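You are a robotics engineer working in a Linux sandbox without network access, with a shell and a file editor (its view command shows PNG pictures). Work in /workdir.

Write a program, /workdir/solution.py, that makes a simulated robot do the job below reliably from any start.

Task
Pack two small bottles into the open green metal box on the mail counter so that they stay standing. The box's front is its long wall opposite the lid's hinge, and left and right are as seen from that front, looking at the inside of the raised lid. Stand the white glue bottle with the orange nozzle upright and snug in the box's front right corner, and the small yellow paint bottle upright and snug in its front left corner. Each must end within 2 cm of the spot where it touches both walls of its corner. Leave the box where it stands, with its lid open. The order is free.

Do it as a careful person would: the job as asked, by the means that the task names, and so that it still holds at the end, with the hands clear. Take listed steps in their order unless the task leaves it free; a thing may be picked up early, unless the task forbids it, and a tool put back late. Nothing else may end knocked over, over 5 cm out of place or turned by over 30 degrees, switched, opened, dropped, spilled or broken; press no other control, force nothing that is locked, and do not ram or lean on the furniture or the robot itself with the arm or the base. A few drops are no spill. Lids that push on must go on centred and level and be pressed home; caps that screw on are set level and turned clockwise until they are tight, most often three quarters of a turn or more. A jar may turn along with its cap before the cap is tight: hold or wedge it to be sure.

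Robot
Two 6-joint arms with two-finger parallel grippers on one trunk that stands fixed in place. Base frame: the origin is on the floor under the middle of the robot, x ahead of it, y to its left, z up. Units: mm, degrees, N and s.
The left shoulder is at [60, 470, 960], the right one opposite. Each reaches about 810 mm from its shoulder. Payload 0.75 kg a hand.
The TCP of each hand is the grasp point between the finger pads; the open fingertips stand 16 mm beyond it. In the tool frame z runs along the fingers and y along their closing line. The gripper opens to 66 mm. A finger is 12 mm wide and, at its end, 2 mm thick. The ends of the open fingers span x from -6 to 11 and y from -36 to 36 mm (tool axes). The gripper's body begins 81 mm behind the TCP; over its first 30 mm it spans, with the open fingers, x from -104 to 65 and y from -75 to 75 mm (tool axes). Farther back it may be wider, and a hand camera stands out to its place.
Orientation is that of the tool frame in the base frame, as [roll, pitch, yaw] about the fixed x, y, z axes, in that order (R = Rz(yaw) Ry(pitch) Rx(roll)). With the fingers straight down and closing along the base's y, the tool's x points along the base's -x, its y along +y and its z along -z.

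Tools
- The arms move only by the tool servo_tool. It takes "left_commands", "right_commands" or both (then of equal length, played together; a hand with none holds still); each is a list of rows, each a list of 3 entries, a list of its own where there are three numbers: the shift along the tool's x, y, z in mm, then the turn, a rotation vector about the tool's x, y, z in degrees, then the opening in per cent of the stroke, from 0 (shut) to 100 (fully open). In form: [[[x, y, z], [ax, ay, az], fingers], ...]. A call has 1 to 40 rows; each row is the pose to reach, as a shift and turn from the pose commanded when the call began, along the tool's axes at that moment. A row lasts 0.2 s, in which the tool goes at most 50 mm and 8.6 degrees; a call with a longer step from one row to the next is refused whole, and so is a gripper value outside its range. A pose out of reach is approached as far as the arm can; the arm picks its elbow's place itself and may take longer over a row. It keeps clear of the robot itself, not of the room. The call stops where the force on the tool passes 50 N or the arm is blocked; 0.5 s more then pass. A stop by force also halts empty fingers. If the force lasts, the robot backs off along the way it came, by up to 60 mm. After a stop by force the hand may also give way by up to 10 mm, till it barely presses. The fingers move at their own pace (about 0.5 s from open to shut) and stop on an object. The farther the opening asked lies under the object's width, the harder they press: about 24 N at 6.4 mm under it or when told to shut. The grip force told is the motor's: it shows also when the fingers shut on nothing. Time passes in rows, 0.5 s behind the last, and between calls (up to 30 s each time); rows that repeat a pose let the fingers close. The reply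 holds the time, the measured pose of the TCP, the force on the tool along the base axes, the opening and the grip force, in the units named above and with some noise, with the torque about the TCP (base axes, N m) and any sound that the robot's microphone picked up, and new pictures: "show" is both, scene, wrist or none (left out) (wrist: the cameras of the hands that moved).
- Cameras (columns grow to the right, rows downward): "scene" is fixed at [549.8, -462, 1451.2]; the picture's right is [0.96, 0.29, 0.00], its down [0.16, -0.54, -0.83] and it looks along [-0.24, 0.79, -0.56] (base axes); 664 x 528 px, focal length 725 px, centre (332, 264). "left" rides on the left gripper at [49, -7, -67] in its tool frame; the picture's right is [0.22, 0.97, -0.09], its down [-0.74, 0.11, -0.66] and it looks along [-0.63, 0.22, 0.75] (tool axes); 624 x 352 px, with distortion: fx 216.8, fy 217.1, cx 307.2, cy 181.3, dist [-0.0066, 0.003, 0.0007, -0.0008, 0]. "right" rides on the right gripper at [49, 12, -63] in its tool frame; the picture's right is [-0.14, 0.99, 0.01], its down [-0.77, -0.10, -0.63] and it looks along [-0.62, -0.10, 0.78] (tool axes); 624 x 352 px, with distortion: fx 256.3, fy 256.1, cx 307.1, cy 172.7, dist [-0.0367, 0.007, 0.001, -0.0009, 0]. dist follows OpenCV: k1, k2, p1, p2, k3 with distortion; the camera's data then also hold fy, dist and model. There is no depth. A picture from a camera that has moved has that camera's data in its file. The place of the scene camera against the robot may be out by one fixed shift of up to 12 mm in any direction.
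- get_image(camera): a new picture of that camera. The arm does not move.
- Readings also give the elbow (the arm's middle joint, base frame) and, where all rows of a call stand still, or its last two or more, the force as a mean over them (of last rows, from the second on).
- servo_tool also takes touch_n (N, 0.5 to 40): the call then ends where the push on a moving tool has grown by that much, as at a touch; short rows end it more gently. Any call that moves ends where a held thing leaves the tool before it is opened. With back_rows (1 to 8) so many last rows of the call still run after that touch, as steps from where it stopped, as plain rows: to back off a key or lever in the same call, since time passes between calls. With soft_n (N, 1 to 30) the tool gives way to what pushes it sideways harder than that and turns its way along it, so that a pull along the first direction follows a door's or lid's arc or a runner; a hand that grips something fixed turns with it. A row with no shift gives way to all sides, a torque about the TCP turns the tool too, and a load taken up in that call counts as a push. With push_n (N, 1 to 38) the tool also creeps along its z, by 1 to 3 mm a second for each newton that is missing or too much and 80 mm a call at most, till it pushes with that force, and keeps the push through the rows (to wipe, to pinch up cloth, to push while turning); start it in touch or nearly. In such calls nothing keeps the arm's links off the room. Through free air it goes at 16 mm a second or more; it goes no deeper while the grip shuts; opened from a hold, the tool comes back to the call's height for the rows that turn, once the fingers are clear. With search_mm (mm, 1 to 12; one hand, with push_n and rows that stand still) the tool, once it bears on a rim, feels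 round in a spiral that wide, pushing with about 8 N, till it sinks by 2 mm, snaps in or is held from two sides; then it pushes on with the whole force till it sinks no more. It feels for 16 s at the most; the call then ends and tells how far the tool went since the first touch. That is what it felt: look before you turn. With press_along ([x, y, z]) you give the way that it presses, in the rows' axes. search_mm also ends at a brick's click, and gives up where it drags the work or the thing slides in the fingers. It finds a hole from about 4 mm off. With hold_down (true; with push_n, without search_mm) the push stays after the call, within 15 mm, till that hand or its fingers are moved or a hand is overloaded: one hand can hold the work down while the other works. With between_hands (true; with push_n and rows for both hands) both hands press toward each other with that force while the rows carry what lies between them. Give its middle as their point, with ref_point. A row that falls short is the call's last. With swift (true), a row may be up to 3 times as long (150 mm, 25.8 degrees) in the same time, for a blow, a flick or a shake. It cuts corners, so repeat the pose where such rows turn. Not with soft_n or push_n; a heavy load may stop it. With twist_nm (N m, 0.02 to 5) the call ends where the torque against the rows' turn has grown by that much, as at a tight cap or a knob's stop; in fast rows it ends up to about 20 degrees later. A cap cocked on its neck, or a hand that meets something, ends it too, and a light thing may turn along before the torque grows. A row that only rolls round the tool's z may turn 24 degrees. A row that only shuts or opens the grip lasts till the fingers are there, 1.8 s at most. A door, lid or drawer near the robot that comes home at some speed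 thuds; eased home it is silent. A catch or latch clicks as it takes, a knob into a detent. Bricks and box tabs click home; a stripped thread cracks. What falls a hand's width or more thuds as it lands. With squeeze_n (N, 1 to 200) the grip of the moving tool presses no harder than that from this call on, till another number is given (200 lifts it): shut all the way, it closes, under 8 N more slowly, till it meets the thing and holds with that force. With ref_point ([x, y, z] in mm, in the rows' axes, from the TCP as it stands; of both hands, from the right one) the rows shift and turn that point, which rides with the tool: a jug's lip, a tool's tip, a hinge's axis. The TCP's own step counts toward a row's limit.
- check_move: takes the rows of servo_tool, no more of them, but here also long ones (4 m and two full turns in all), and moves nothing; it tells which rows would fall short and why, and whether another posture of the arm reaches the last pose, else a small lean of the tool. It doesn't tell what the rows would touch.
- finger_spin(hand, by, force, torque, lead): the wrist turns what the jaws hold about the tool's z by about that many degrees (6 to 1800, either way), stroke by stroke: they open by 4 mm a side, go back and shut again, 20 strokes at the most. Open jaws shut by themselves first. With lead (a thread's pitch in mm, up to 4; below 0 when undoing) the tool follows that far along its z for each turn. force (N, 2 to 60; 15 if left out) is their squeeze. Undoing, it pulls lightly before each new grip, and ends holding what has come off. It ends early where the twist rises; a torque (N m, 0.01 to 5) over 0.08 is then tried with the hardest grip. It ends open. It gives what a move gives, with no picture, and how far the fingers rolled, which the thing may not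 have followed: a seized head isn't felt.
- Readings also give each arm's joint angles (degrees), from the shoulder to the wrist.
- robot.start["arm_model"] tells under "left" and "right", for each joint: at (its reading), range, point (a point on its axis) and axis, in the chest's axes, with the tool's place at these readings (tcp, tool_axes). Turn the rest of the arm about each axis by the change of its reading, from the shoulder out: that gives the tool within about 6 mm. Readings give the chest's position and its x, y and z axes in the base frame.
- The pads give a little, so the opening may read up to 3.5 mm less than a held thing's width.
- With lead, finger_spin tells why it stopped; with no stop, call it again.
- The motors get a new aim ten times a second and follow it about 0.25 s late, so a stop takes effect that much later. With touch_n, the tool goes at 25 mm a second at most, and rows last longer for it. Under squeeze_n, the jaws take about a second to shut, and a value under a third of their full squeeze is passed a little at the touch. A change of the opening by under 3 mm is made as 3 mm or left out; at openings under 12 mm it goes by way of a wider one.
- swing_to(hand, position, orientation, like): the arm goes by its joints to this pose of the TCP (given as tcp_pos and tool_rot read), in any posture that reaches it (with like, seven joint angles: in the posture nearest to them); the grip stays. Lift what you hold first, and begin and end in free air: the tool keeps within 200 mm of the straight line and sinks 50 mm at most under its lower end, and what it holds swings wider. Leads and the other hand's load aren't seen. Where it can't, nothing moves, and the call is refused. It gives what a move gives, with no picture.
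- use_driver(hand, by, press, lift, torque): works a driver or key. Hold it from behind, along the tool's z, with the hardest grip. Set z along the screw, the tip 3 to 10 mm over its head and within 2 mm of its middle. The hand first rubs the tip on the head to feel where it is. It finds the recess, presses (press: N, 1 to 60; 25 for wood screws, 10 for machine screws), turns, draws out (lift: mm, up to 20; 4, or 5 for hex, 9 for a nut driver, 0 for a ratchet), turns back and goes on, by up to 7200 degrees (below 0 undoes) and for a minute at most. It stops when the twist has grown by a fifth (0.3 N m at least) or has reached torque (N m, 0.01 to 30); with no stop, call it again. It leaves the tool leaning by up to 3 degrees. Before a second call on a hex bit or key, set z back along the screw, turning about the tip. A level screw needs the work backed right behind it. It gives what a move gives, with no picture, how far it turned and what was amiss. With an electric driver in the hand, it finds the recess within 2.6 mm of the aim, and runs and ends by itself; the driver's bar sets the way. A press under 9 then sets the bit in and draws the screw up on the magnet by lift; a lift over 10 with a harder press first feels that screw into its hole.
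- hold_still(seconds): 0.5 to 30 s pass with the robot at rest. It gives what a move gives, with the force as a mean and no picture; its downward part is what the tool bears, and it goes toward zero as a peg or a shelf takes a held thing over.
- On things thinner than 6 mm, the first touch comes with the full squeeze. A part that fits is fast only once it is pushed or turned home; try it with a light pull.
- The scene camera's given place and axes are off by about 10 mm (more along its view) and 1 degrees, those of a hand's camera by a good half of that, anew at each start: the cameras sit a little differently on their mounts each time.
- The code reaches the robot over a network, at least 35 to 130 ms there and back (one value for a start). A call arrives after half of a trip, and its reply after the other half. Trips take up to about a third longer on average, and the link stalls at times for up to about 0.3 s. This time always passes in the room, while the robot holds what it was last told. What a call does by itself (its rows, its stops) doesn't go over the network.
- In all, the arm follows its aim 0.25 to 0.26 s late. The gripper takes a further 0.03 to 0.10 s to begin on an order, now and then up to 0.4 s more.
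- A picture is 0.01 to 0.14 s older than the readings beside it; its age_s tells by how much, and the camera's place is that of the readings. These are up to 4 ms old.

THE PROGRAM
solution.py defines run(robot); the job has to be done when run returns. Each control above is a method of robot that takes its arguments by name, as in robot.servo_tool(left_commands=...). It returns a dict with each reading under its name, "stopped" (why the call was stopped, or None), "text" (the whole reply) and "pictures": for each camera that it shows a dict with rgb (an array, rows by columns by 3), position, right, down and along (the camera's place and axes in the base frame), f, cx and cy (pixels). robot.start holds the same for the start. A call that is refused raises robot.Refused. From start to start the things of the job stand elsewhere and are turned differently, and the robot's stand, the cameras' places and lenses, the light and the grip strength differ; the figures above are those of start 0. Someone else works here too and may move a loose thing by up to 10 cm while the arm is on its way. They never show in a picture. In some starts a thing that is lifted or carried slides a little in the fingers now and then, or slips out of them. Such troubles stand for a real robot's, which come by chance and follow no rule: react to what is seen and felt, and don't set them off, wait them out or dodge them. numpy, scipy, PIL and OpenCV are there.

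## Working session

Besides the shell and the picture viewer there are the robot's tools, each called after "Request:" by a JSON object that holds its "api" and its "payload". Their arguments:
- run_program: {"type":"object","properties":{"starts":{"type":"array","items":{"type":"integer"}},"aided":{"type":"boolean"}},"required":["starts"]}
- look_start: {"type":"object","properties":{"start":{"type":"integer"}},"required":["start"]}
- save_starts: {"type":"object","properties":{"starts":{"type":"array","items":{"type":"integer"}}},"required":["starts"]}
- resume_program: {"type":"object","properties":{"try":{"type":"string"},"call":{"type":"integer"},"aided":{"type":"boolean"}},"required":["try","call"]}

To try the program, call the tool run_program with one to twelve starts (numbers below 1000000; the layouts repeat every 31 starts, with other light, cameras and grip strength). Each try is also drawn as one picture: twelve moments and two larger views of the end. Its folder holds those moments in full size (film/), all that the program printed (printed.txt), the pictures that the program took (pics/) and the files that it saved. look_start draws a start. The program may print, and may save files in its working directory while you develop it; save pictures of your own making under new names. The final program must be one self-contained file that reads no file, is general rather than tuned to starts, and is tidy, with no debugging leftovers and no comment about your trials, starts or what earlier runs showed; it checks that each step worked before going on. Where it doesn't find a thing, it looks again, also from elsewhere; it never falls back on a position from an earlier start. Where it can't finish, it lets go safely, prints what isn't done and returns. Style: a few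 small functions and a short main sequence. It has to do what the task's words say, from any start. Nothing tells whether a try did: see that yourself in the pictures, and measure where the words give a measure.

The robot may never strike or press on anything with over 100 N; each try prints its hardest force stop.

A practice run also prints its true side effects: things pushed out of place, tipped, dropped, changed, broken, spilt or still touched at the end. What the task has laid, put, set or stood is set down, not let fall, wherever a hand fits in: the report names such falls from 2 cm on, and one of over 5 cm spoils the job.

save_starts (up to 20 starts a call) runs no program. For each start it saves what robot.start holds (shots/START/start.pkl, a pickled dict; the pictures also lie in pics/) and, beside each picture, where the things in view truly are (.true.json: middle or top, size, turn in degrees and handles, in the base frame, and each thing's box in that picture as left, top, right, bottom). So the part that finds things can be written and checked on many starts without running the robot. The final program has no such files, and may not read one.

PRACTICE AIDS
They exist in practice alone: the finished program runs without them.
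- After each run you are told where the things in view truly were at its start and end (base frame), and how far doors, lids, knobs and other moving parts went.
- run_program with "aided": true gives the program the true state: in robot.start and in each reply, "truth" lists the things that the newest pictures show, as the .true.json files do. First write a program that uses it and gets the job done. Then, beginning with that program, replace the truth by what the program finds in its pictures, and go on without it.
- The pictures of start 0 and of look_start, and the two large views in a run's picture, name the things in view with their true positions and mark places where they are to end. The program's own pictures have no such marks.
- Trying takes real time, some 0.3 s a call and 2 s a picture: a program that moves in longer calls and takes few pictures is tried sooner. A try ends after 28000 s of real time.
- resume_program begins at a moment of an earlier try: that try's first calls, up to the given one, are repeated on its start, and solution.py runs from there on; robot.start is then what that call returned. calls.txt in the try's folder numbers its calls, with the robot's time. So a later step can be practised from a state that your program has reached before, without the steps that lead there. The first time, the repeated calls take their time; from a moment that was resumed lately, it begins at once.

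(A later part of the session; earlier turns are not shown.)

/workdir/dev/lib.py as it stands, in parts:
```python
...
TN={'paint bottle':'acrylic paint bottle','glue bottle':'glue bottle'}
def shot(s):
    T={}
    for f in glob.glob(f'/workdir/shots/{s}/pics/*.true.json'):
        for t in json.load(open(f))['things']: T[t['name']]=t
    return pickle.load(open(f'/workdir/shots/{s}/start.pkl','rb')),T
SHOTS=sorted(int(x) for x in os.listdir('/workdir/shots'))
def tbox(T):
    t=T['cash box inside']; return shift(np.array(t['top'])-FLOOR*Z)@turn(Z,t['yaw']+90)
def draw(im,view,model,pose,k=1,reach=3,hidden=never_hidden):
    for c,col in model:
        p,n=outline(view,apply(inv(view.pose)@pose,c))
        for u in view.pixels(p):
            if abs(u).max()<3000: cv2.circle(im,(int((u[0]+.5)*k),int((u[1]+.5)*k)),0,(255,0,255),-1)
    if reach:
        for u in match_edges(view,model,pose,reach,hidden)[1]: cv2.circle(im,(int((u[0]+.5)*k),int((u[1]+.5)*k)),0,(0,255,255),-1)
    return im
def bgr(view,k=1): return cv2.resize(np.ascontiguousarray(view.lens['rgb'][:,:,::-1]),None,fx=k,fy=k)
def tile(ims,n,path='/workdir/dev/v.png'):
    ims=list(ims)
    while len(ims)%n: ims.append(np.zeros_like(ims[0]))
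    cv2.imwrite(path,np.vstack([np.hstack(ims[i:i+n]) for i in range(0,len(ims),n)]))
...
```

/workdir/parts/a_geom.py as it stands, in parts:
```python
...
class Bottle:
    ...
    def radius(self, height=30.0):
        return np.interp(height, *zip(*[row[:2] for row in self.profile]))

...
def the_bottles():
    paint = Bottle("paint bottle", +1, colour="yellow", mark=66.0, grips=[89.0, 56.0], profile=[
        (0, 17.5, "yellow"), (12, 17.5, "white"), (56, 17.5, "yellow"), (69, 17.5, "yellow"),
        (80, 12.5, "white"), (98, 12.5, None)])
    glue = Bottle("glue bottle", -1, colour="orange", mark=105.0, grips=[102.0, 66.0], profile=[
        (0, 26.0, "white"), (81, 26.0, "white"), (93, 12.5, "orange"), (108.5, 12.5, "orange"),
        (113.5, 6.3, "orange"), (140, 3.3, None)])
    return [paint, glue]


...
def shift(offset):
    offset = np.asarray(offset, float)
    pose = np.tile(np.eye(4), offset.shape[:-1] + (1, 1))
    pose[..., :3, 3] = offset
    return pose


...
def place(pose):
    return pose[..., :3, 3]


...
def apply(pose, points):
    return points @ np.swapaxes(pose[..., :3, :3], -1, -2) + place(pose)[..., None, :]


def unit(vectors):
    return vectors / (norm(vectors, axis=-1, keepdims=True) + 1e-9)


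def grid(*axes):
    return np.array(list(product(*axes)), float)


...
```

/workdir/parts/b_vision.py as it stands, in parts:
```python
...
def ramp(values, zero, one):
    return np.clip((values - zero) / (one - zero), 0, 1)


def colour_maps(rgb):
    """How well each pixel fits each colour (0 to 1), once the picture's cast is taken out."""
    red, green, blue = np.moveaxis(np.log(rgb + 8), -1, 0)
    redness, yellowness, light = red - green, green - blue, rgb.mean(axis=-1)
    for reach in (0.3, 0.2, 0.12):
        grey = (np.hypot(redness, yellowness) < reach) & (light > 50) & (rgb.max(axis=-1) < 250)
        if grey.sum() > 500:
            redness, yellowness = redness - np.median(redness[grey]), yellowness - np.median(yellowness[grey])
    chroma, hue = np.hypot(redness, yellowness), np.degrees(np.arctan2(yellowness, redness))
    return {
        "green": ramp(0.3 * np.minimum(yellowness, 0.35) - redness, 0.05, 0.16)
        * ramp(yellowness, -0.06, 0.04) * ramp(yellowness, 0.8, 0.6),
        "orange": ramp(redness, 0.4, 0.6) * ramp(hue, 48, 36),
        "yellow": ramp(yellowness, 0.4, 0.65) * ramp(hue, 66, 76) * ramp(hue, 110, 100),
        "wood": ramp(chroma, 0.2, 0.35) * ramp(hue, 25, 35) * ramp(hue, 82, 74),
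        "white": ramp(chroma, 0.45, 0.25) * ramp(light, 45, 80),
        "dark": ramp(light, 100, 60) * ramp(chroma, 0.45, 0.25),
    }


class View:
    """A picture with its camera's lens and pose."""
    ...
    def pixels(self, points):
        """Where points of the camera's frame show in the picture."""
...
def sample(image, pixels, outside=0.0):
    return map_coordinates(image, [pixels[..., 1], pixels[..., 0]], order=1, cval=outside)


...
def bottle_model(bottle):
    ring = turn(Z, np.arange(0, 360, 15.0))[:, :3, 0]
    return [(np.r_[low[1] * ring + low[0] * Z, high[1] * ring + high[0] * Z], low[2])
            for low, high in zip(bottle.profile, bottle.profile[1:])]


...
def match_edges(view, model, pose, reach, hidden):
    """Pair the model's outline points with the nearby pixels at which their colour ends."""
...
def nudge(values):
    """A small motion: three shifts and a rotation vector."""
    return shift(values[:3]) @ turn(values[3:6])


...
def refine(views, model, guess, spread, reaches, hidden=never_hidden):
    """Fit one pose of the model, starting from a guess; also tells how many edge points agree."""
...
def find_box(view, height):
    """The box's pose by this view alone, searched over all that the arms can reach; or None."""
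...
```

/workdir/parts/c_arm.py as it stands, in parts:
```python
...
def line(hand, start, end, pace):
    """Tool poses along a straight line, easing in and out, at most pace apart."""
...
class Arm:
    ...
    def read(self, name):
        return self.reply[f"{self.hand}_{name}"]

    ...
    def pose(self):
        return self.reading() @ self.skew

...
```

```bash
cd /workdir && cat dev/aided_main.py dev/lib.py dev/t_scene.py dev/z.py
```

```text
import pickle
LOG=[]
class Spy:
    def __init__(s,r): s.r=r; s.start=r.start; s.T={}; s.note(r.start)
    def note(s,x):
        for t in x.get('truth',[]): s.T[t['name']]=t
    def __getattr__(s,n):
        def f(**k):
            x=getattr(s.r,n)(**k); s.note(x); return x
        return f
def run(robot):
    robot=Spy(robot)
    arms={h:Arm(robot,h) for h in SHOULDER}; B=the_bottles(); TN={'paint bottle':'acrylic paint bottle','glue bottle':'glue bottle'}
    def box():
        t=robot.T['cash box inside']; return shift(np.array(t['top'])-FLOOR*Z)@turn(Z,t['yaw']+90)
    def upd():
        for b in B:
            t=robot.T[TN[b.name]]; p=shift(np.array(t['centre'])-b.height/2*Z)
            b.pose=p
    def snap(arm,tag,b=None,scene=False):
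        x=robot.get_image(camera=arm.hand); pics=dict(x['pictures'])
        if not LOG: print({k:v for k,v in x.items() if k not in('pictures','truth')})
        if scene: pics.update(robot.get_image(camera='scene')['pictures'])
        LOG.append(dict(tag=tag,hand=arm.hand,bottle=b and b.name,tool=arm.reading(),gap=arm.read('finger_gap'),pics=pics,truth=dict(robot.T),clock=arm.reply['clock']))
    def rel(arm,b):
        t=robot.T[TN[b.name]]; return np.round(apply(inv(arm.reading()),np.array([t['centre']]))[0]).astype(int).tolist(),t['tilt'],arm.read('finger_gap')
    def travel(arm,goal,bs,sph,margin=25,pace=25):
        arm.follow(route(box(),bs,arm.hand,arm.pose(),goal,sph,margin,pace))
    def park(arm):
        p=np.array([250,np.sign(SHOULDER[arm.hand][1])*540,1120.])
        if norm(place(arm.pose())-p)>30: travel(arm,shift(p)@pointing(heading_to(arm.hand,p),5),B,hand_spheres(66))
    out=open('out.txt','w')
    try:
        upd(); park(arms['right']); seen=set()
        for b in B:
            others=[o for o in B if o is not b]
            for att in range(5):
                upd(); err=norm((place(b.pose)-place(corner_spot(box(),b,0)))[:2]); tilt=robot.T[TN[b.name]]['tilt']
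                print(b.name,'err',round(err),'tilt',tilt,file=out)
                if tilt>20 or err<15: break
                hand,h,tilt,goal,last=plan_transfer(box(),b,others,lambda p:True); arm=arms[hand]
                print(' plan',hand,h,tilt,place(goal).round(),last,file=out)
                try:
                    for o in arms.values():
                        if o is not arm: park(o)
                    if hand not in seen:
                        seen.add(hand); sg=1 if hand=='left' else -1
                        for side in (25*sg,0,-25*sg):
                            travel(arm,viewpoint(box(),B,hand,place(box())+50*Z,side),B,hand_spheres(66)); snap(arm,'survey',scene=side==0)
                    upd(); p0=place(b.pose).copy()
                    g=best_grasp(box(),b,others,hand,b.pose,h,tilt); G=inv(b.pose)@g
                    arm.opening=opening_for(b,h)
                    travel(arm,g@shift(-STAND_OFF*Z),B,hand_spheres(66),15)
                    for back in (35,0,None):
                        snap(arm,'pre',b,back==35); upd()
                        if norm(place(b.pose)-p0)>5: raise Mishap(f'moved {place(b.pose)-p0} before {back}')
                        if back is not None:
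                            t0=arm.reply['clock']; arm.move(b.pose@G@shift(-back*Z),within=3 if back else 1.5); print('  to',back,(place(arm.pose())-place(b.pose@G@shift(-back*Z))).round(1),round(arm.reply['clock']-t0,1),file=out)
                    arm.set_fingers(0); snap(arm,'grip',b); print('  grip',rel(arm,b),file=out)
                    e=best_grasp(box(),b,others,hand,goal,h,tilt)
                    off=place(corner_spot(box(),b,20))-place(goal) if last else 0*Z
                    sph=np.r_[hand_spheres(30),bottle_spheres(b,inv(G))]
                    path=route(box(),others,hand,arm.pose(),shift(off+20*Z)@e,sph,15,18)
                    k=np.nonzero(place(path)[:,2]>place(path)[:,2].max()-1)[0][-1]
                    arm.follow(path[:k+1]); snap(arm,'over',b,True); print('  over',rel(arm,b),'lift',round(place(path)[k,2]-place(g)[2]),(place(arm.pose())-place(path[k])).round(),file=out)
                    arm.move(shift(off+15*Z)@e,within=4); snap(arm,'in',b); print('  in',rel(arm,b),file=out)
                    arm.move(shift(8*Z)@e,pace=6)
                    for dz in (-5,-9,-13):
                        arm.follow(line(hand,arm.pose(),shift(dz*Z)@e,4)); d=place(arm.pose())-place(shift(dz*Z)@e); print('  down',dz,d.round(1),arm.read('contact_force'),file=out)
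                        if d[2]>2.5: break
                    snap(arm,'down',b); print('  down',rel(arm,b),file=out)
                    arm.set_fingers(opening_for(b,h)); snap(arm,'open',b); print('  open',rel(arm,b),file=out)
                    arm.move(arm.pose()@shift(-STAND_OFF*Z),within=8); snap(arm,'post',b,True)
                except Mishap as m:
                    print('  MISHAP',m,arm.reply['clock'],place(arm.pose()).round(),file=out); robot.hold_still(seconds=2); snap(arm,'mishap',b,True); print('  ',robot.T[TN[b.name]],file=out)
                    arm.set_fingers(66); arm.move(shift(60*Z)@arm.pose()@shift(-40*Z),within=10)
        for a in arms.values(): park(a)
        snap(arms['left'],'end',None,True)
    finally:
        out.close(); pickle.dump(LOG,open('log.pkl','wb'))
import sys,json,glob,time,pickle,os
for f in ('a_geom','b_vision','c_arm','d_plan'): exec(open(f'/workdir/parts/{f}.py').read())
np.set_printoptions(suppress=True,precision=1,linewidth=170)
TN={'paint bottle':'acrylic paint bottle','glue bottle':'glue bottle'}
def shot(s):
    T={}
    for f in glob.glob(f'/workdir/shots/{s}/pics/*.true.json'):
        for t in json.load(open(f))['things']: T[t['name']]=t
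    return pickle.load(open(f'/workdir/shots/{s}/start.pkl','rb')),T
SHOTS=sorted(int(x) for x in os.listdir('/workdir/shots'))
def tbox(T):
    t=T['cash box inside']; return shift(np.array(t['top'])-FLOOR*Z)@turn(Z,t['yaw']+90)
def draw(im,view,model,pose,k=1,reach=3,hidden=never_hidden):
    for c,col in model:
        p,n=outline(view,apply(inv(view.pose)@pose,c))
        for u in view.pixels(p):
            if abs(u).max()<3000: cv2.circle(im,(int((u[0]+.5)*k),int((u[1]+.5)*k)),0,(255,0,255),-1)
    if reach:
        for u in match_edges(view,model,pose,reach,hidden)[1]: cv2.circle(im,(int((u[0]+.5)*k),int((u[1]+.5)*k)),0,(0,255,255),-1)
    return im
def bgr(view,k=1): return cv2.resize(np.ascontiguousarray(view.lens['rgb'][:,:,::-1]),None,fx=k,fy=k)
def tile(ims,n,path='/workdir/dev/v.png'):
    ims=list(ims)
    while len(ims)%n: ims.append(np.zeros_like(ims[0]))
    cv2.imwrite(path,np.vstack([np.hstack(ims[i:i+n]) for i in range(0,len(ims),n)]))
def six(T): return np.r_[place(T),rotation_vector(T)]
from lib import *
for s in SHOTS:
    d,T=shot(s); v=View(d['pictures']['scene']); t0=time.time(); box=find_box(v,860)
    if T: v.pose=tbox(T)@inv(box)@v.pose; box=tbox(T)
    print(s,end=' ')
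    for b in the_bottles():
        p,sc=find_bottle([v],box,b,poses_on_counter([v],box,b),[10,10,1,1,1,10])
        if p is None: print('NONE',end=' '); continue
        e=place(p@shift(b.height/2*Z))-T[TN[b.name]]['centre'] if T else 0*Z
        print(b.name[0],*e.round().astype(int),f'L{lean(p):.0f} {sc:.2f}',end=' ')
    print('|',end=' ')
print(time.time()-t0)
from lib import *
ims=[];OUT=[]
for d in sorted(glob.glob('runs/005*')):
    L=pickle.load(open(d+'/log.pkl','rb')); print(d[9:]); M={}
    for h in SHOULDER:
        S=[e for e in L if e['tag']=='survey' and e['hand']==h]; ms=[]
        for e in S:
            v=View(e['pics'][h]); t=find_fingers(v,e['tool'])
            if t is not None: ms.append(inv(t)@v.pose)
        if S: M[h]=ms[0].copy(); M[h][:3,3]=np.median(place(np.array(ms)),0); print(' mount',h,len(ms),np.ptp(place(np.array(ms)),axis=0))
    for e in L:
        h=e['hand']
        if e['tag'] in('pre','grip','over','in'):
            v=View(e['pics'][h]); v.pose=e['tool']@M[h]; b=[x for x in the_bottles() if x.name==e['bottle']][0]
            c=np.array(e['truth'][TN[b.name]]['centre']); g=shift(c-b.height/2*Z)
            p,sc=find_bottle([v],tbox(e['truth']),b,poses_near(g),[10,10,10,5,5,5])
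            if e['tag']=='grip' : print(' ||',end='')
            if p is None: print(' NONE',end='\n' if e['tag']=='in' else ''); continue
            print(' ',b.name[0]+h[0],*(place(p@shift(b.height/2*Z))-c).round().astype(int),f'L{lean(p):.0f} {sc:.1f}',end='\n' if e['tag']=='in' else '')
            OUT.append((e['pics'][h],v.pose,b.name,p))
            if d[-2:]=='17' : ims.append(cv2.getRectSubPix(draw(bgr(v,2),v,bottle_model(b),p,2),(310,520),tuple(2*v.pixels(apply(inv(v.pose)@p,np.array([[0,0,b.height*.65]])))[0]))[::-1,::-1])
tile(ims,6); pickle.dump(OUT,open('dev/close.pkl','wb'))
```

View /workdir/dev/v.png

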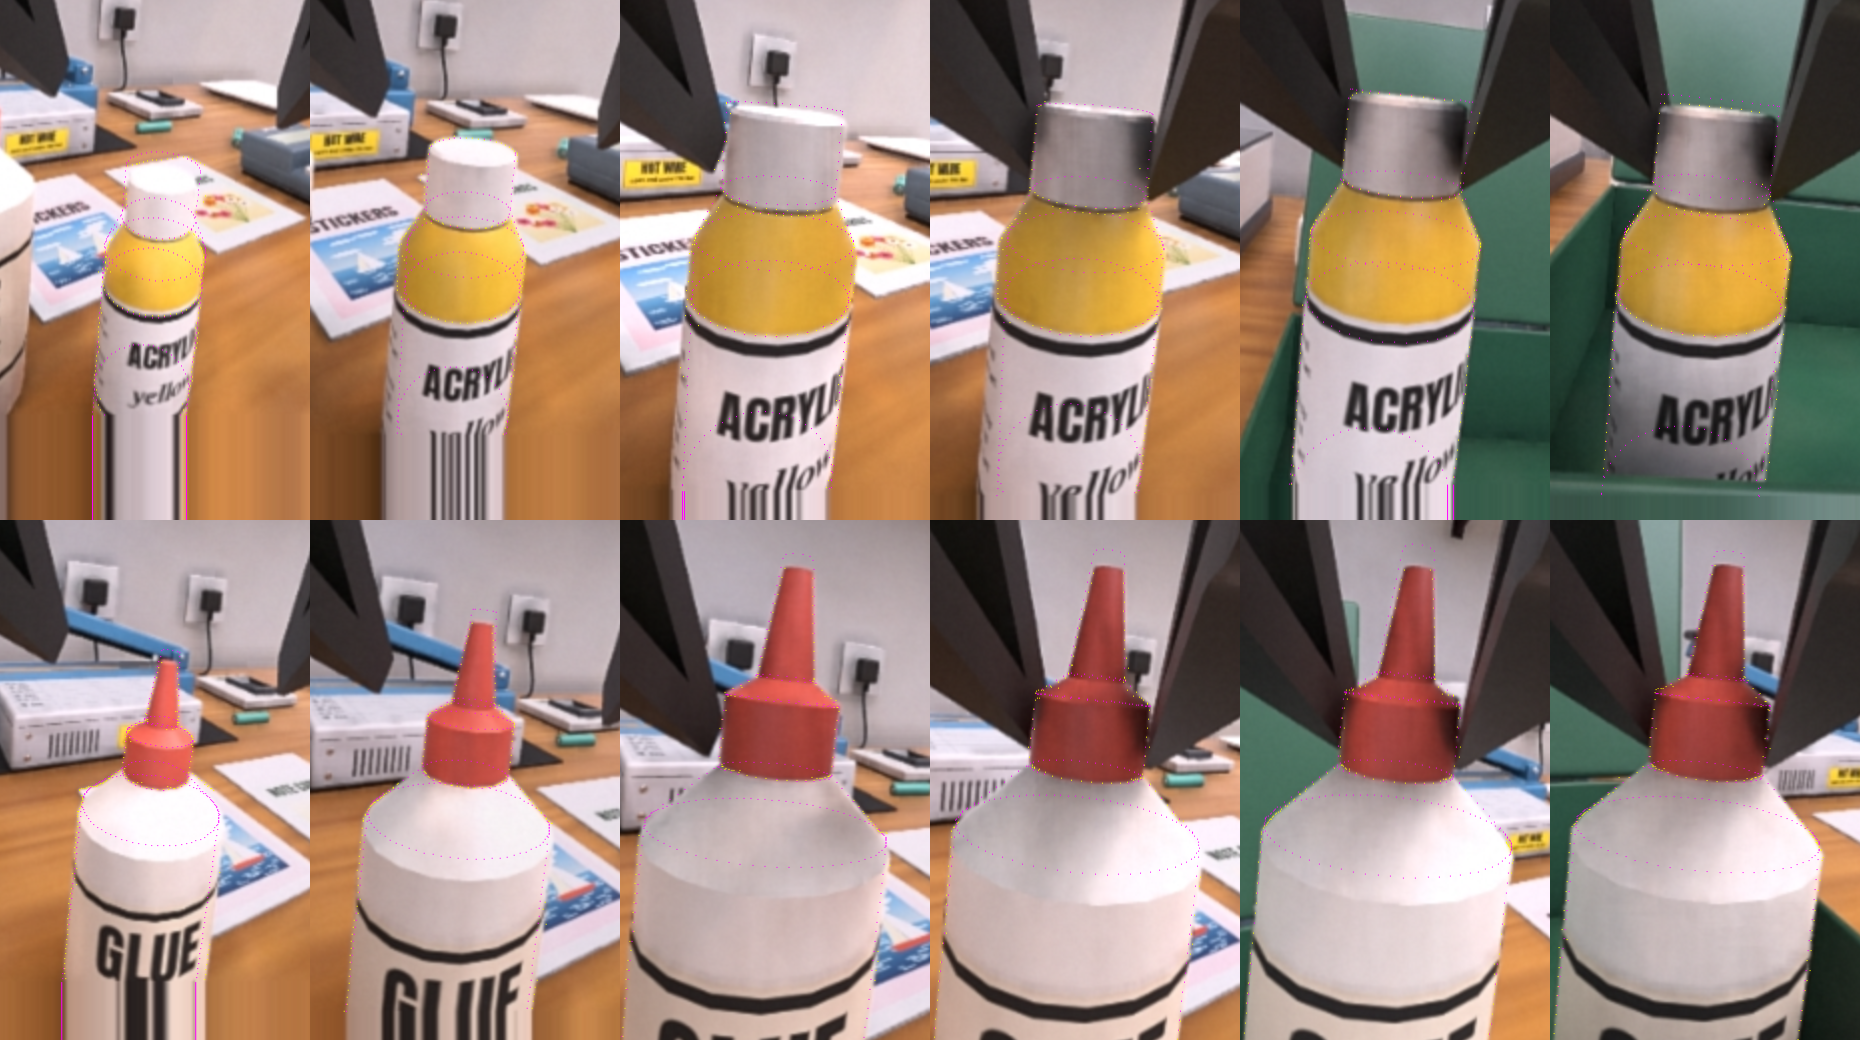

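View /workdir/start0/pics/000_scene.png

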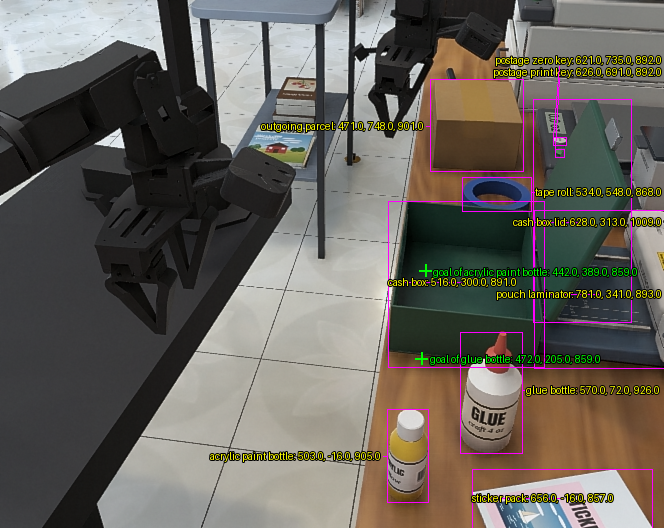

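```bash
cd /workdir && nproc && free -g && python3 -V && python3 -c "import scipy,cv2,numpy;print(scipy.__version__,cv2.__version__,numpy.__version__)" && cat start0/pics/000_scene.json && cat shots/0/pics/*scene.true.json | head -80; cat runs/005_start17/out.txt
```

```text
2
               total        used        free      shared  buff/cache   available
Mem:               3           0           3           0           0           3
Swap:              0           0           0
Python 3.13.15
1.16.1 4.12.0 2.3.5
{"position": [549.8, -462.0, 1451.2], "right": [0.9585, 0.2851, 0.0], "down": [0.1606, -0.5399, -0.8262], "along": [-0.2356, 0.7919, -0.5633], "f": 725.3, "cx": 332.0, "cy": 264.0, "age_s": 0.017}{"time_s": 0.0, "things": [{"name": "glue bottle", "centre": [570.0, 72.0, 926.0], "size": [52.0, 52.0, 140.0], "yaw": 0.0, "tilt": 0, "foot_top_z": [856.0, 996.0], "box": [460, 332, 522, 453]}, {"name": "cash box inside", "top": [516.0, 300.0, 859.0], "size": [228.0, 158.0], "yaw": -83.0}, {"name": "acrylic paint bottle", "centre": [503.0, -16.0, 905.0], "size": [35.0, 35.0, 98.0], "yaw": -46.0, "tilt": 0, "foot_top_z": [856.0, 954.0], "box": [387, 409, 428, 502]}, {"name": "cash box", "centre": [516.0, 300.0, 891.0], "size": [240.0, 170.0, 70.0], "yaw": -83.0, "tilt": 0, "foot_top_z": [856.0, 926.0], "box": [388, 201, 544, 367]}, {"name": "cash box lid", "centre": [628.0, 313.0, 1009.0], "handles": [[653.0, 316.0, 1101.0]], "moves": "turns", "axis": [-0.12, 0.99, 0.0], "pivot": [601.0, 310.0, 927.0], "now": 105.0, "shut_open": [0.0, 105.0], "box": [533, 99, 631, 322]}, {"name": "tape roll", "centre": [534.0, 548.0, 868.0], "size": [104.0, 104.0, 24.0], "yaw": -39.0, "tilt": 0, "foot_top_z": [856.0, 880.0], "box": [462, 177, 531, 211]}, {"name": "outgoing parcel", "centre":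 [471.0, 748.0, 901.0], "size": [180.0, 140.0, 90.0], "yaw": -79.0, "tilt": 0, "foot_top_z": [856.0, 946.0], "box": [430, 79, 523, 171]}, {"name": "postage print key", "centre": [626.0, 691.0, 892.0], "handles": [[626.0, 691.0, 895.0]], "moves": "slides", "axis": [0.0, 0.0, -1.0], "now": -0.0, "shut_open": [0.0, 3.0], "box": [555, 149, 564, 157]}, {"name": "sticker pack", "centre": [656.0, -16.0, 857.0], "size": [100.0, 150.0, 3.0], "yaw": -63.0, "tilt": 0, "foot_top_z": [856.0, 859.0], "box": [472, 469, 652, 528]}, {"name": "pouch laminator", "centre": [781.0, 341.0, 893.0], "size": [270.0, 360.0, 75.0], "yaw": -83.0, "tilt": 0, "foot_top_z": [856.0, 931.0], "box": [534, 210, 664, 368]}, {"name": "postage zero key", "centre": [621.0, 735.0, 892.0], "handles": [[621.0, 735.0, 895.0]], "moves": "slides", "axis": [0.0, 0.0, -1.0], "now": -0.0, "shut_open": [0.0, 3.0], "box": [553, 137, 566, 145]}, {"name": "note card pack", "centre": [671.0, -146.0, 857.0], "size": [100.0, 150.0, 3.0], "yaw": -80.0, "tilt": 0, "foot_top_z": [856.0, 859.0]}]}paint bottle err 409 tilt 0
 plan left 89.0 45.0 [508. 374. 867.] True
  to 35 [ 0.9  1.8 -2.6] 5.2
  to 0 [ 0.7  0.4 -3.2] 4.9
  grip ([28, -8, 32], 0, 22.6)
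  over ([30, -5, 30], 1, 22.4) lift 93 [-2.  2. -1.]
  in ([30, -6, 31], 1, 22.2)
  down -5 [ 0.  -1.   0.6] [0.5, -0.1, 6.7]
  down -9 [ 1.8 -0.9  3.8] [-0.1, 0.2, 9.5]
  down ([30, -7, 30], 2, 22.2)
  open ([31, -9, 32], 0, 49.2)
paint bottle err 15 tilt 0
glue bottle err 177 tilt 0
 plan left 102.0 45.0 [532. 194. 867.] True
  to 35 [ 0.2  0.1 -0.8] 5.6
  to 0 [ 0.1 -0.2  0.5] 3.0
  grip ([28, -7, 31], 0, 23.0)
  over ([29, -4, 31], 1, 23.0) lift 93 [-1.  1. -6.]
  in ([29, -5, 32], 1, 23.0)
  down -5 [ 0.4 -0.3  6.9] [-0.4, 3.0, 9.2]
  down ([30, -6, 31], 0, 23.0)
  open ([30, -6, 31], 0, 48.8)
glue bottle err 1 tilt 0
```

```bash
cd /workdir && cat > dev/col.py <<'EOF'
from lib import *
import matplotlib; 
EOF
python3 -c "import matplotlib" 2>&1; cat > dev/col.py <<'EOF'
from lib import *
def feats(rgb):
    red, green, blue = np.moveaxis(np.log(rgb + 8), -1, 0)
    redness, yellowness, light = red - green, green - blue, rgb.mean(axis=-1)
    for reach in (0.3, 0.2, 0.12):
        grey = (np.hypot(redness, yellowness) < reach) & (light > 50) & (rgb.max(axis=-1) < 250)
        if grey.sum() > 500:
            redness, yellowness = redness - np.median(redness[grey]), yellowness - np.median(yellowness[grey])
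    return redness,yellowness,light
P=np.full((900,1200,3),255,np.uint8)
def dot(r,y,c,rad=3): cv2.circle(P,(int(300+r*600),int(750-y*450)),rad,c,-1)
for a in np.arange(-.4,1.5,.2):
    cv2.line(P,(int(300+a*600),0),(int(300+a*600),900),(220,220,220)); cv2.putText(P,f'{a:.1f}',(int(300+a*600),890),0,.5,(0,0,0))
    cv2.line(P,(0,int(750-a*450)),(1200,int(750-a*450)),(220,220,220)); cv2.putText(P,f'{a:.1f}',(0,int(750-a*450)),0,.5,(0,0,0))
def at(v,F,p):
    px=v.pixels(apply(inv(v.pose),np.atleast_2d(p)))
    if (px<3).any() or (px>np.array(v.rgb.shape[1::-1])-3).any(): return None
    return [np.median(sample(f,px)) for f in F]
def front(v,pose,b,h):
    m=place(pose@shift(h*Z)); d=place(v.pose)-m; d[2]=0; return m+unit(d)*b.radius(h)
crops=[]
for s in SHOTS:
    d,T=shot(s)
    if not T: continue
    v=View(d['pictures']['scene']); box=find_box(v,860); v.pose=tbox(T)@inv(box)@v.pose; F=feats(v.rgb)
    for b in the_bottles():
        if TN[b.name] not in T: continue
        p=shift(np.array(T[TN[b.name]]['centre'])-b.height/2*Z)
        f=at(v,F,front(v,p,b,b.mark))
        if f: dot(f[0],f[1],(0,0,255) if b.side<0 else (0,200,200),4)
        k=260/(v.lens['f']/norm(place(p)-place(v.pose))*150)
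        if b.side<0: 
            im=cv2.getRectSubPix(draw(bgr(v,k),v,bottle_model(b),p,k,0),(150,290),tuple(k*v.pixels(apply(inv(v.pose)@p,np.array([[0,0,70.]])))[0])); cv2.putText(im,str(s),(2,15),0,.6,(255,255,0),2); crops.append(im)
        if b.side<0:
            for h in (70,85):
                f=at(v,F,front(v,p,b,h))
                if f: dot(f[0],f[1],(255,0,0))
    f=at(v,F,apply(tbox(T),grid([-60,-30,0,30],[-140,-160,-300,-350],[0]))) or at(v,F,apply(tbox(T),grid([-60,-30,0,30],[-140,-160],[0])))
    if f: dot(f[0],f[1],(30,70,120),4)
for pic,cam,name,p in pickle.load(open('dev/close.pkl','rb')):
    v=View(pic); v.pose=cam; F=feats(v.rgb); b=[x for x in the_bottles() if x.name==name][0]
    f=at(v,F,front(v,p,b,b.mark))
    if f: dot(f[0],f[1],(160,0,255) if b.side<0 else (0,180,0),2)
    f=at(v,F,front(v,p,b,70 if b.side<0 else 90))
    if f: dot(f[0],f[1],(255,150,0),2)
    w=v.colours['wood']>.5
    if w.sum()>8000: dot(np.median(F[0][w]),np.median(F[1][w]),(0,0,0),2)
cv2.imwrite('dev/v.png',P); tile(crops,12,'/workdir/dev/w.png')
EOF
rm dev/m?.png; PYTHONPATH=dev python3 dev/col.py
```

```text
Traceback (most recent call last):
  File "<string>", line 1, in <module>
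    import matplotlib
ModuleNotFoundError: No module named 'matplotlib'Traceback (most recent call last):
  File "/workdir/dev/col.py", line 1, in <module>
    from lib import *
  File "/workdir/dev/lib.py", line 2, in <module>
    for f in ('a_geom','b_vision','c_arm','d_plan'): exec(open(f'/workdir/parts/{f}.py').read())
                                                     ~~~~^^^^^^^^^^^^^^^^^^^^^^^^^^^^^^^^^^^^^^^
  File "<string>", line 10, in <module>
ModuleNotFoundError: No module named 'cv2'
```

```bash
cd /workdir && echo $PYTHONPATH; time python3 dev/col.py
```

```text
real	0m33.436s
user	0m32.260s
sys	0m1.344s
```

View /workdir/dev/v.png

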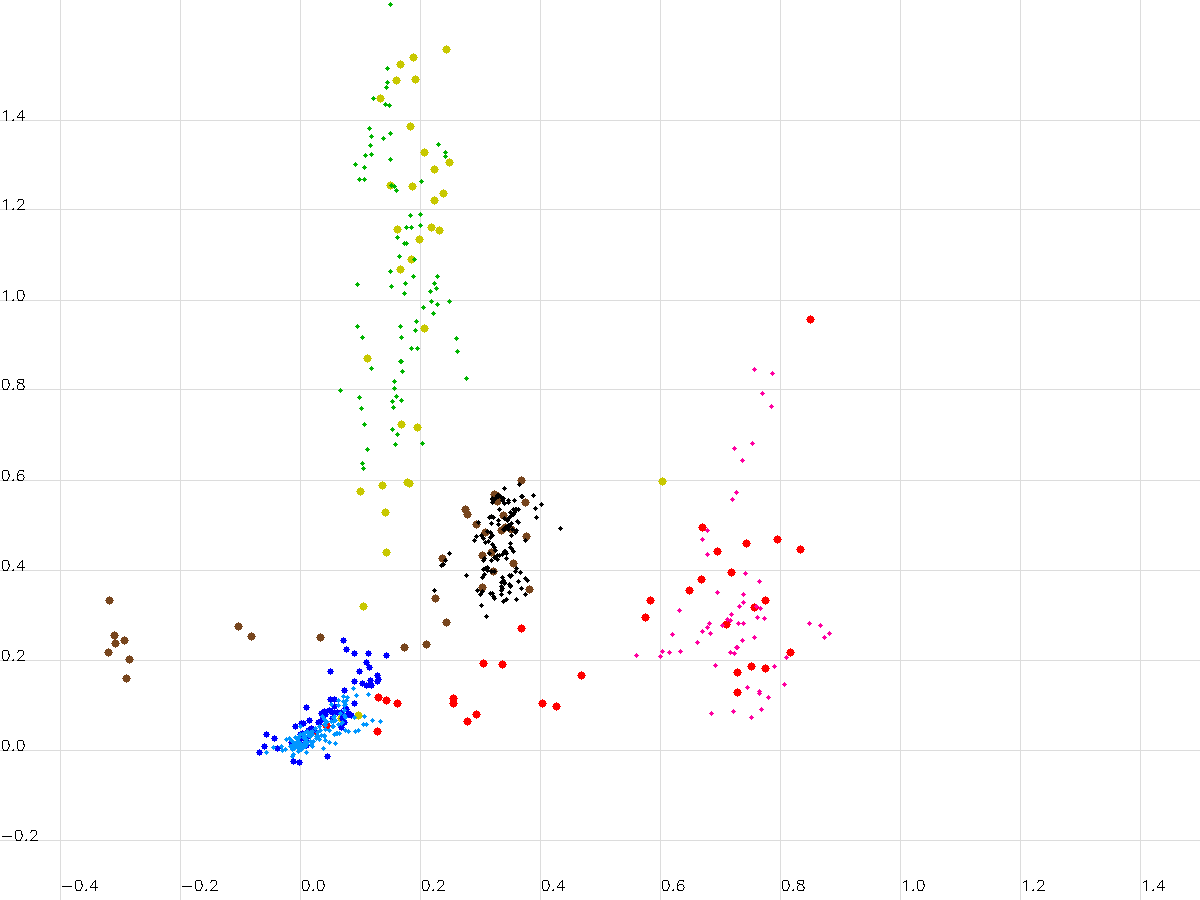

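View /workdir/dev/w.png

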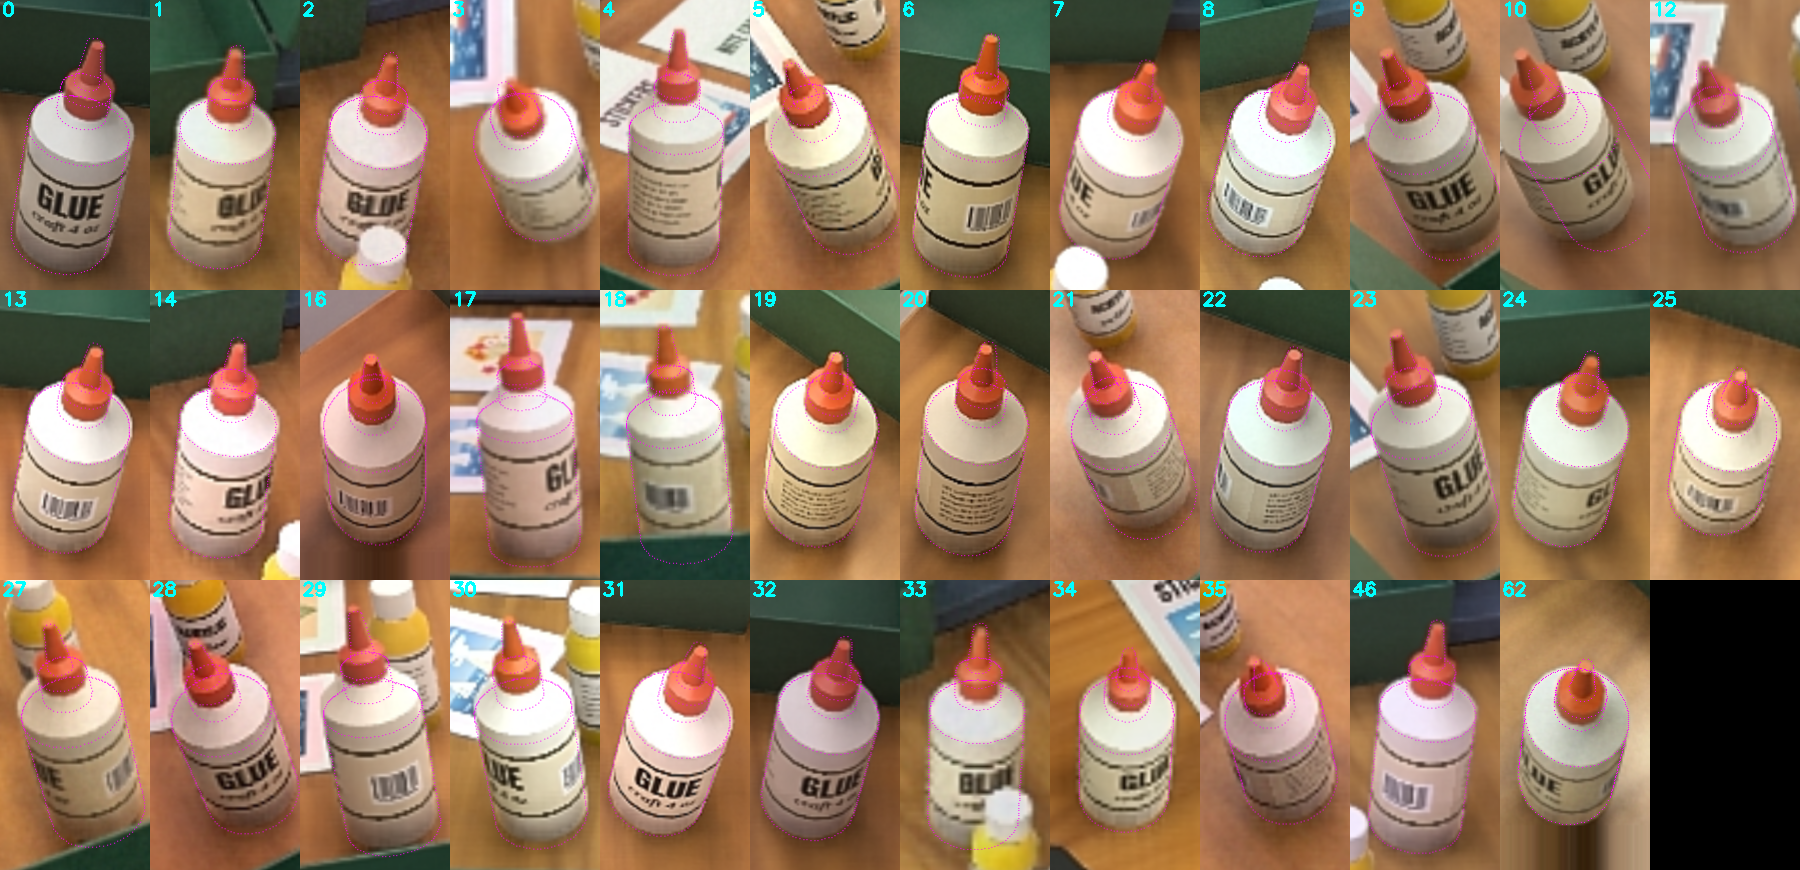

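```bash
cd /workdir && python3 - <<'EOF'
import re
p='parts/b_vision.py'; s=open(p).read()
s=s.replace('''        "orange": ramp(redness, 0.4, 0.6) * ramp(hue, 48, 36),
        "yellow": ramp(yellowness, 0.4, 0.65) * ramp(hue, 66, 76) * ramp(hue, 110, 100),''','''        "orange": ramp(redness - 0.2 * np.minimum(yellowness, 0.5), 0.33, 0.48) * ramp(yellowness, -0.15, -0.05),
        "yellow": ramp(yellowness, 0.35, 0.6) * ramp(hue, 65, 73) * ramp(hue, 110, 100),''')
s=s.replace('"white": ramp(chroma, 0.45, 0.25)','"white": ramp(chroma, 0.48, 0.25)')
open(p,'w').write(s)
p='parts/a_geom.py'; s=open(p).read()
s=s.replace('''(81, 26.0, "white"), (93, 12.5, "orange"), (108.5, 12.5, "orange"),
        (113.5, 6.3, "orange")''','''(82, 26.0, "white"), (98, 12.5, "orange"), (112, 12.5, "orange"),
        (117, 6.3, "orange")''').replace('mark=105.0, grips=[102.0','mark=108.0, grips=[106.0')
open(p,'w').write(s)
EOF
cat > dev/prof.py <<'EOF'
from lib import *
from scipy.sparse import lil_matrix
D=pickle.load(open('dev/close.pkl','rb'))
far=shift([5000,0,0])
for b in the_bottles():
    items=[]
    for pic,cam,name,p in D:
        if name==b.name: items.append([pic,cam,p])
    items=items[::2] if len(items)>60 else items
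    V=[]
    for pic,cam,p in items:
        v=View(pic); v.pose=cam; V.append(v)
    P=[i[2] for i in items]
    def hidden(view, points, pose):
        sight = points + unit(place(view.pose) - points) * np.array([4, 10, 20, 35])[:, None, None]
        x, y, z = np.moveaxis(apply(inv(pose), sight), -1, 0)
        return ((np.hypot(x, y) < b.radius(z) - 1) & (z > 0) & (z < b.height)).any(axis=0)
    if b.side<0: P=[p@shift(-4*Z) for p in P]
    for it in range(4):
        prof=np.array([r[:2] for r in b.profile],float); n=len(prof)
        H=np.zeros((2*n,2*n)); g=np.zeros(2*n); tot=0; cnt=0
        for k,v in enumerate(V):
            P[k],c=refine([v],bottle_model(b),P[k],[10,10,10,5,5,5],(10,6,4,3) if it==0 else (4,3),hidden); cnt+=c
            rows=[]
            for j,part in enumerate(bottle_model(b)):
                pts,px,nr=match_edges(v,[part],P[k],4,hidden)
                rows.append(np.c_[np.full(len(pts),j),(pts[:,2]-prof[j,0])/(prof[j+1,0]-prof[j,0]),unit(pts[:,:2]),px,nr])
            R=np.concatenate(rows); j=R[:,0].astype(int)
            def res(x):
                q=prof+x[6:].reshape(n,2); zr=q[j]+R[:,1:2]*(q[j+1]-q[j]); pts=np.c_[R[:,2:4]*zr[:,1:],zr[:,0]]
                return ((v.pixels(apply(inv(v.pose)@P[k]@nudge(x[:6]),pts))-R[:,4:6])*R[:,6:8]).sum(1)
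            x0=np.zeros(6+2*n); r=res(x0); J=np.transpose([(res(x0+1e-3*e)-r)/1e-3 for e in np.eye(len(x0))])
            w=1/(1+(r/1.5)**2)**2; A=(J.T*w)@J; bb=(J.T*w)@r; A[:6,:6]+=np.eye(6)*.01
            S=A[6:,:6]@inv(A[:6,:6]); H+=A[6:,6:]-S@A[:6,6:]; g+=bb[6:]-S@bb[:6]
        pri=np.full(2*n,5.); pri[0]=1e6; pri[-2]=1e6; pri[1]=1e6; pri[3]=1e6
        if b.side>0: pri[5]=1e6
        dx=-np.linalg.solve(H+np.diag(pri),g).reshape(n,2)
        b.profile=[(*(prof[i]+dx[i]),b.profile[i][2]) for i in range(n)]
        print(b.name,cnt/len(V),(prof+dx).round(1).tolist())
EOF
time python3 dev/prof.py
```

```text
paint bottle 86.72093023255815 [[0.0, 17.5], [13.3, 17.5], [57.2, 17.5], [69.3, 17.4], [80.3, 12.2], [98.0, 12.2]]
paint bottle 90.30232558139535 [[0.0, 17.5], [14.1, 17.5], [58.1, 17.5], [69.6, 17.3], [80.6, 12.0], [98.0, 12.0]]
paint bottle 94.09302325581395 [[0.0, 17.5], [14.8, 17.5], [59.0, 17.5], [69.8, 17.2], [80.9, 11.9], [98.0, 11.8]]
paint bottle 97.25581395348837 [[0.0, 17.5], [15.5, 17.5], [59.6, 17.5], [69.9, 17.2], [81.0, 11.8], [98.0, 11.7]]
glue bottle 115.03225806451613 [[-0.0, 26.0], [83.5, 26.0], [99.1, 12.0], [112.9, 12.1], [117.7, 6.0], [140.0, 3.0]]
glue bottle 136.32258064516128 [[-0.0, 26.0], [84.3, 26.0], [99.6, 11.8], [113.4, 11.9], [118.1, 5.9], [140.0, 2.9]]
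glue bottle 146.61290322580646 [[0.0, 26.0], [84.7, 26.0], [99.9, 11.7], [113.7, 11.8], [118.3, 5.8], [140.0, 2.9]]
glue bottle 151.5483870967742 [[0.0, 26.0], [84.8, 26.0], [100.0, 11.6], [113.8, 11.8], [118.3, 5.8], [140.0, 2.9]]
real	0m8.013s
user	0m7.893s
sys	0m0.295s
```

```bash
cd /workdir && sed -i 's/for it in range(4):/for it in range(16):/; s/(10,6,4,3) if it==0/(12,8,6,4,3) if it%4==0/; s/        print(b.name,cnt/        if it%3==0: print(b.name,cnt/' dev/prof.py && cat >> dev/prof.py <<'EOF'
    ims=[cv2.getRectSubPix(draw(bgr(v,2),v,bottle_model(b),p,2,3,hidden),(230,450),tuple(2*v.pixels(apply(inv(v.pose)@p,np.array([[0,0,b.height*.65]])))[0]))[::-1,::-1] for v,p in list(zip(V,P))[::2][:16]]
    tile(ims,8,f'/workdir/dev/{"v" if b.side>0 else "w"}.png')
EOF
time python3 dev/prof.py
```

```text
paint bottle 87.93023255813954 [[0.0, 17.5], [13.3, 17.5], [57.1, 17.5], [69.3, 17.4], [80.3, 12.2], [98.0, 12.2]]
paint bottle 96.27906976744185 [[0.0, 17.5], [15.3, 17.5], [59.4, 17.5], [69.9, 17.2], [81.0, 11.8], [98.0, 11.7]]
paint bottle 104.13953488372093 [[0.0, 17.5], [16.7, 17.5], [60.4, 17.5], [70.0, 17.2], [81.2, 11.7], [98.0, 11.7]]
paint bottle 102.86046511627907 [[0.0, 17.5], [17.2, 17.5], [60.7, 17.5], [69.9, 17.2], [81.3, 11.7], [98.0, 11.7]]
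paint bottle 104.34883720930233 [[0.0, 17.5], [17.5, 17.5], [60.8, 17.5], [69.8, 17.2], [81.4, 11.7], [98.0, 11.7]]
paint bottle 103.97674418604652 [[0.0, 17.5], [17.9, 17.5], [60.8, 17.5], [69.7, 17.2], [81.4, 11.7], [98.0, 11.6]]
glue bottle 115.2258064516129 [[-0.0, 26.0], [83.5, 26.0], [99.2, 12.0], [112.9, 12.1], [117.7, 6.0], [140.0, 3.0]]
glue bottle 151.58064516129033 [[-0.0, 26.0], [84.8, 26.0], [100.0, 11.6], [113.8, 11.8], [118.3, 5.8], [140.0, 2.9]]
glue bottle 152.67741935483872 [[-0.0, 26.0], [84.9, 26.0], [100.0, 11.6], [113.8, 11.8], [118.3, 5.8], [140.0, 2.9]]
glue bottle 152.93548387096774 [[-0.0, 26.0], [84.9, 26.0], [100.1, 11.6], [113.8, 11.8], [118.3, 5.8], [140.0, 2.9]]
glue bottle 153.03225806451613 [[-0.0, 26.0], [84.9, 26.0], [100.1, 11.6], [113.8, 11.8], [118.3, 5.8], [140.0, 2.9]]
glue bottle 152.96774193548387 [[-0.0, 26.0], [84.9, 26.0], [100.1, 11.6], [113.8, 11.8], [118.3, 5.8], [140.0, 2.9]]
real	0m23.569s
user	0m23.400s
sys	0m0.380s
```

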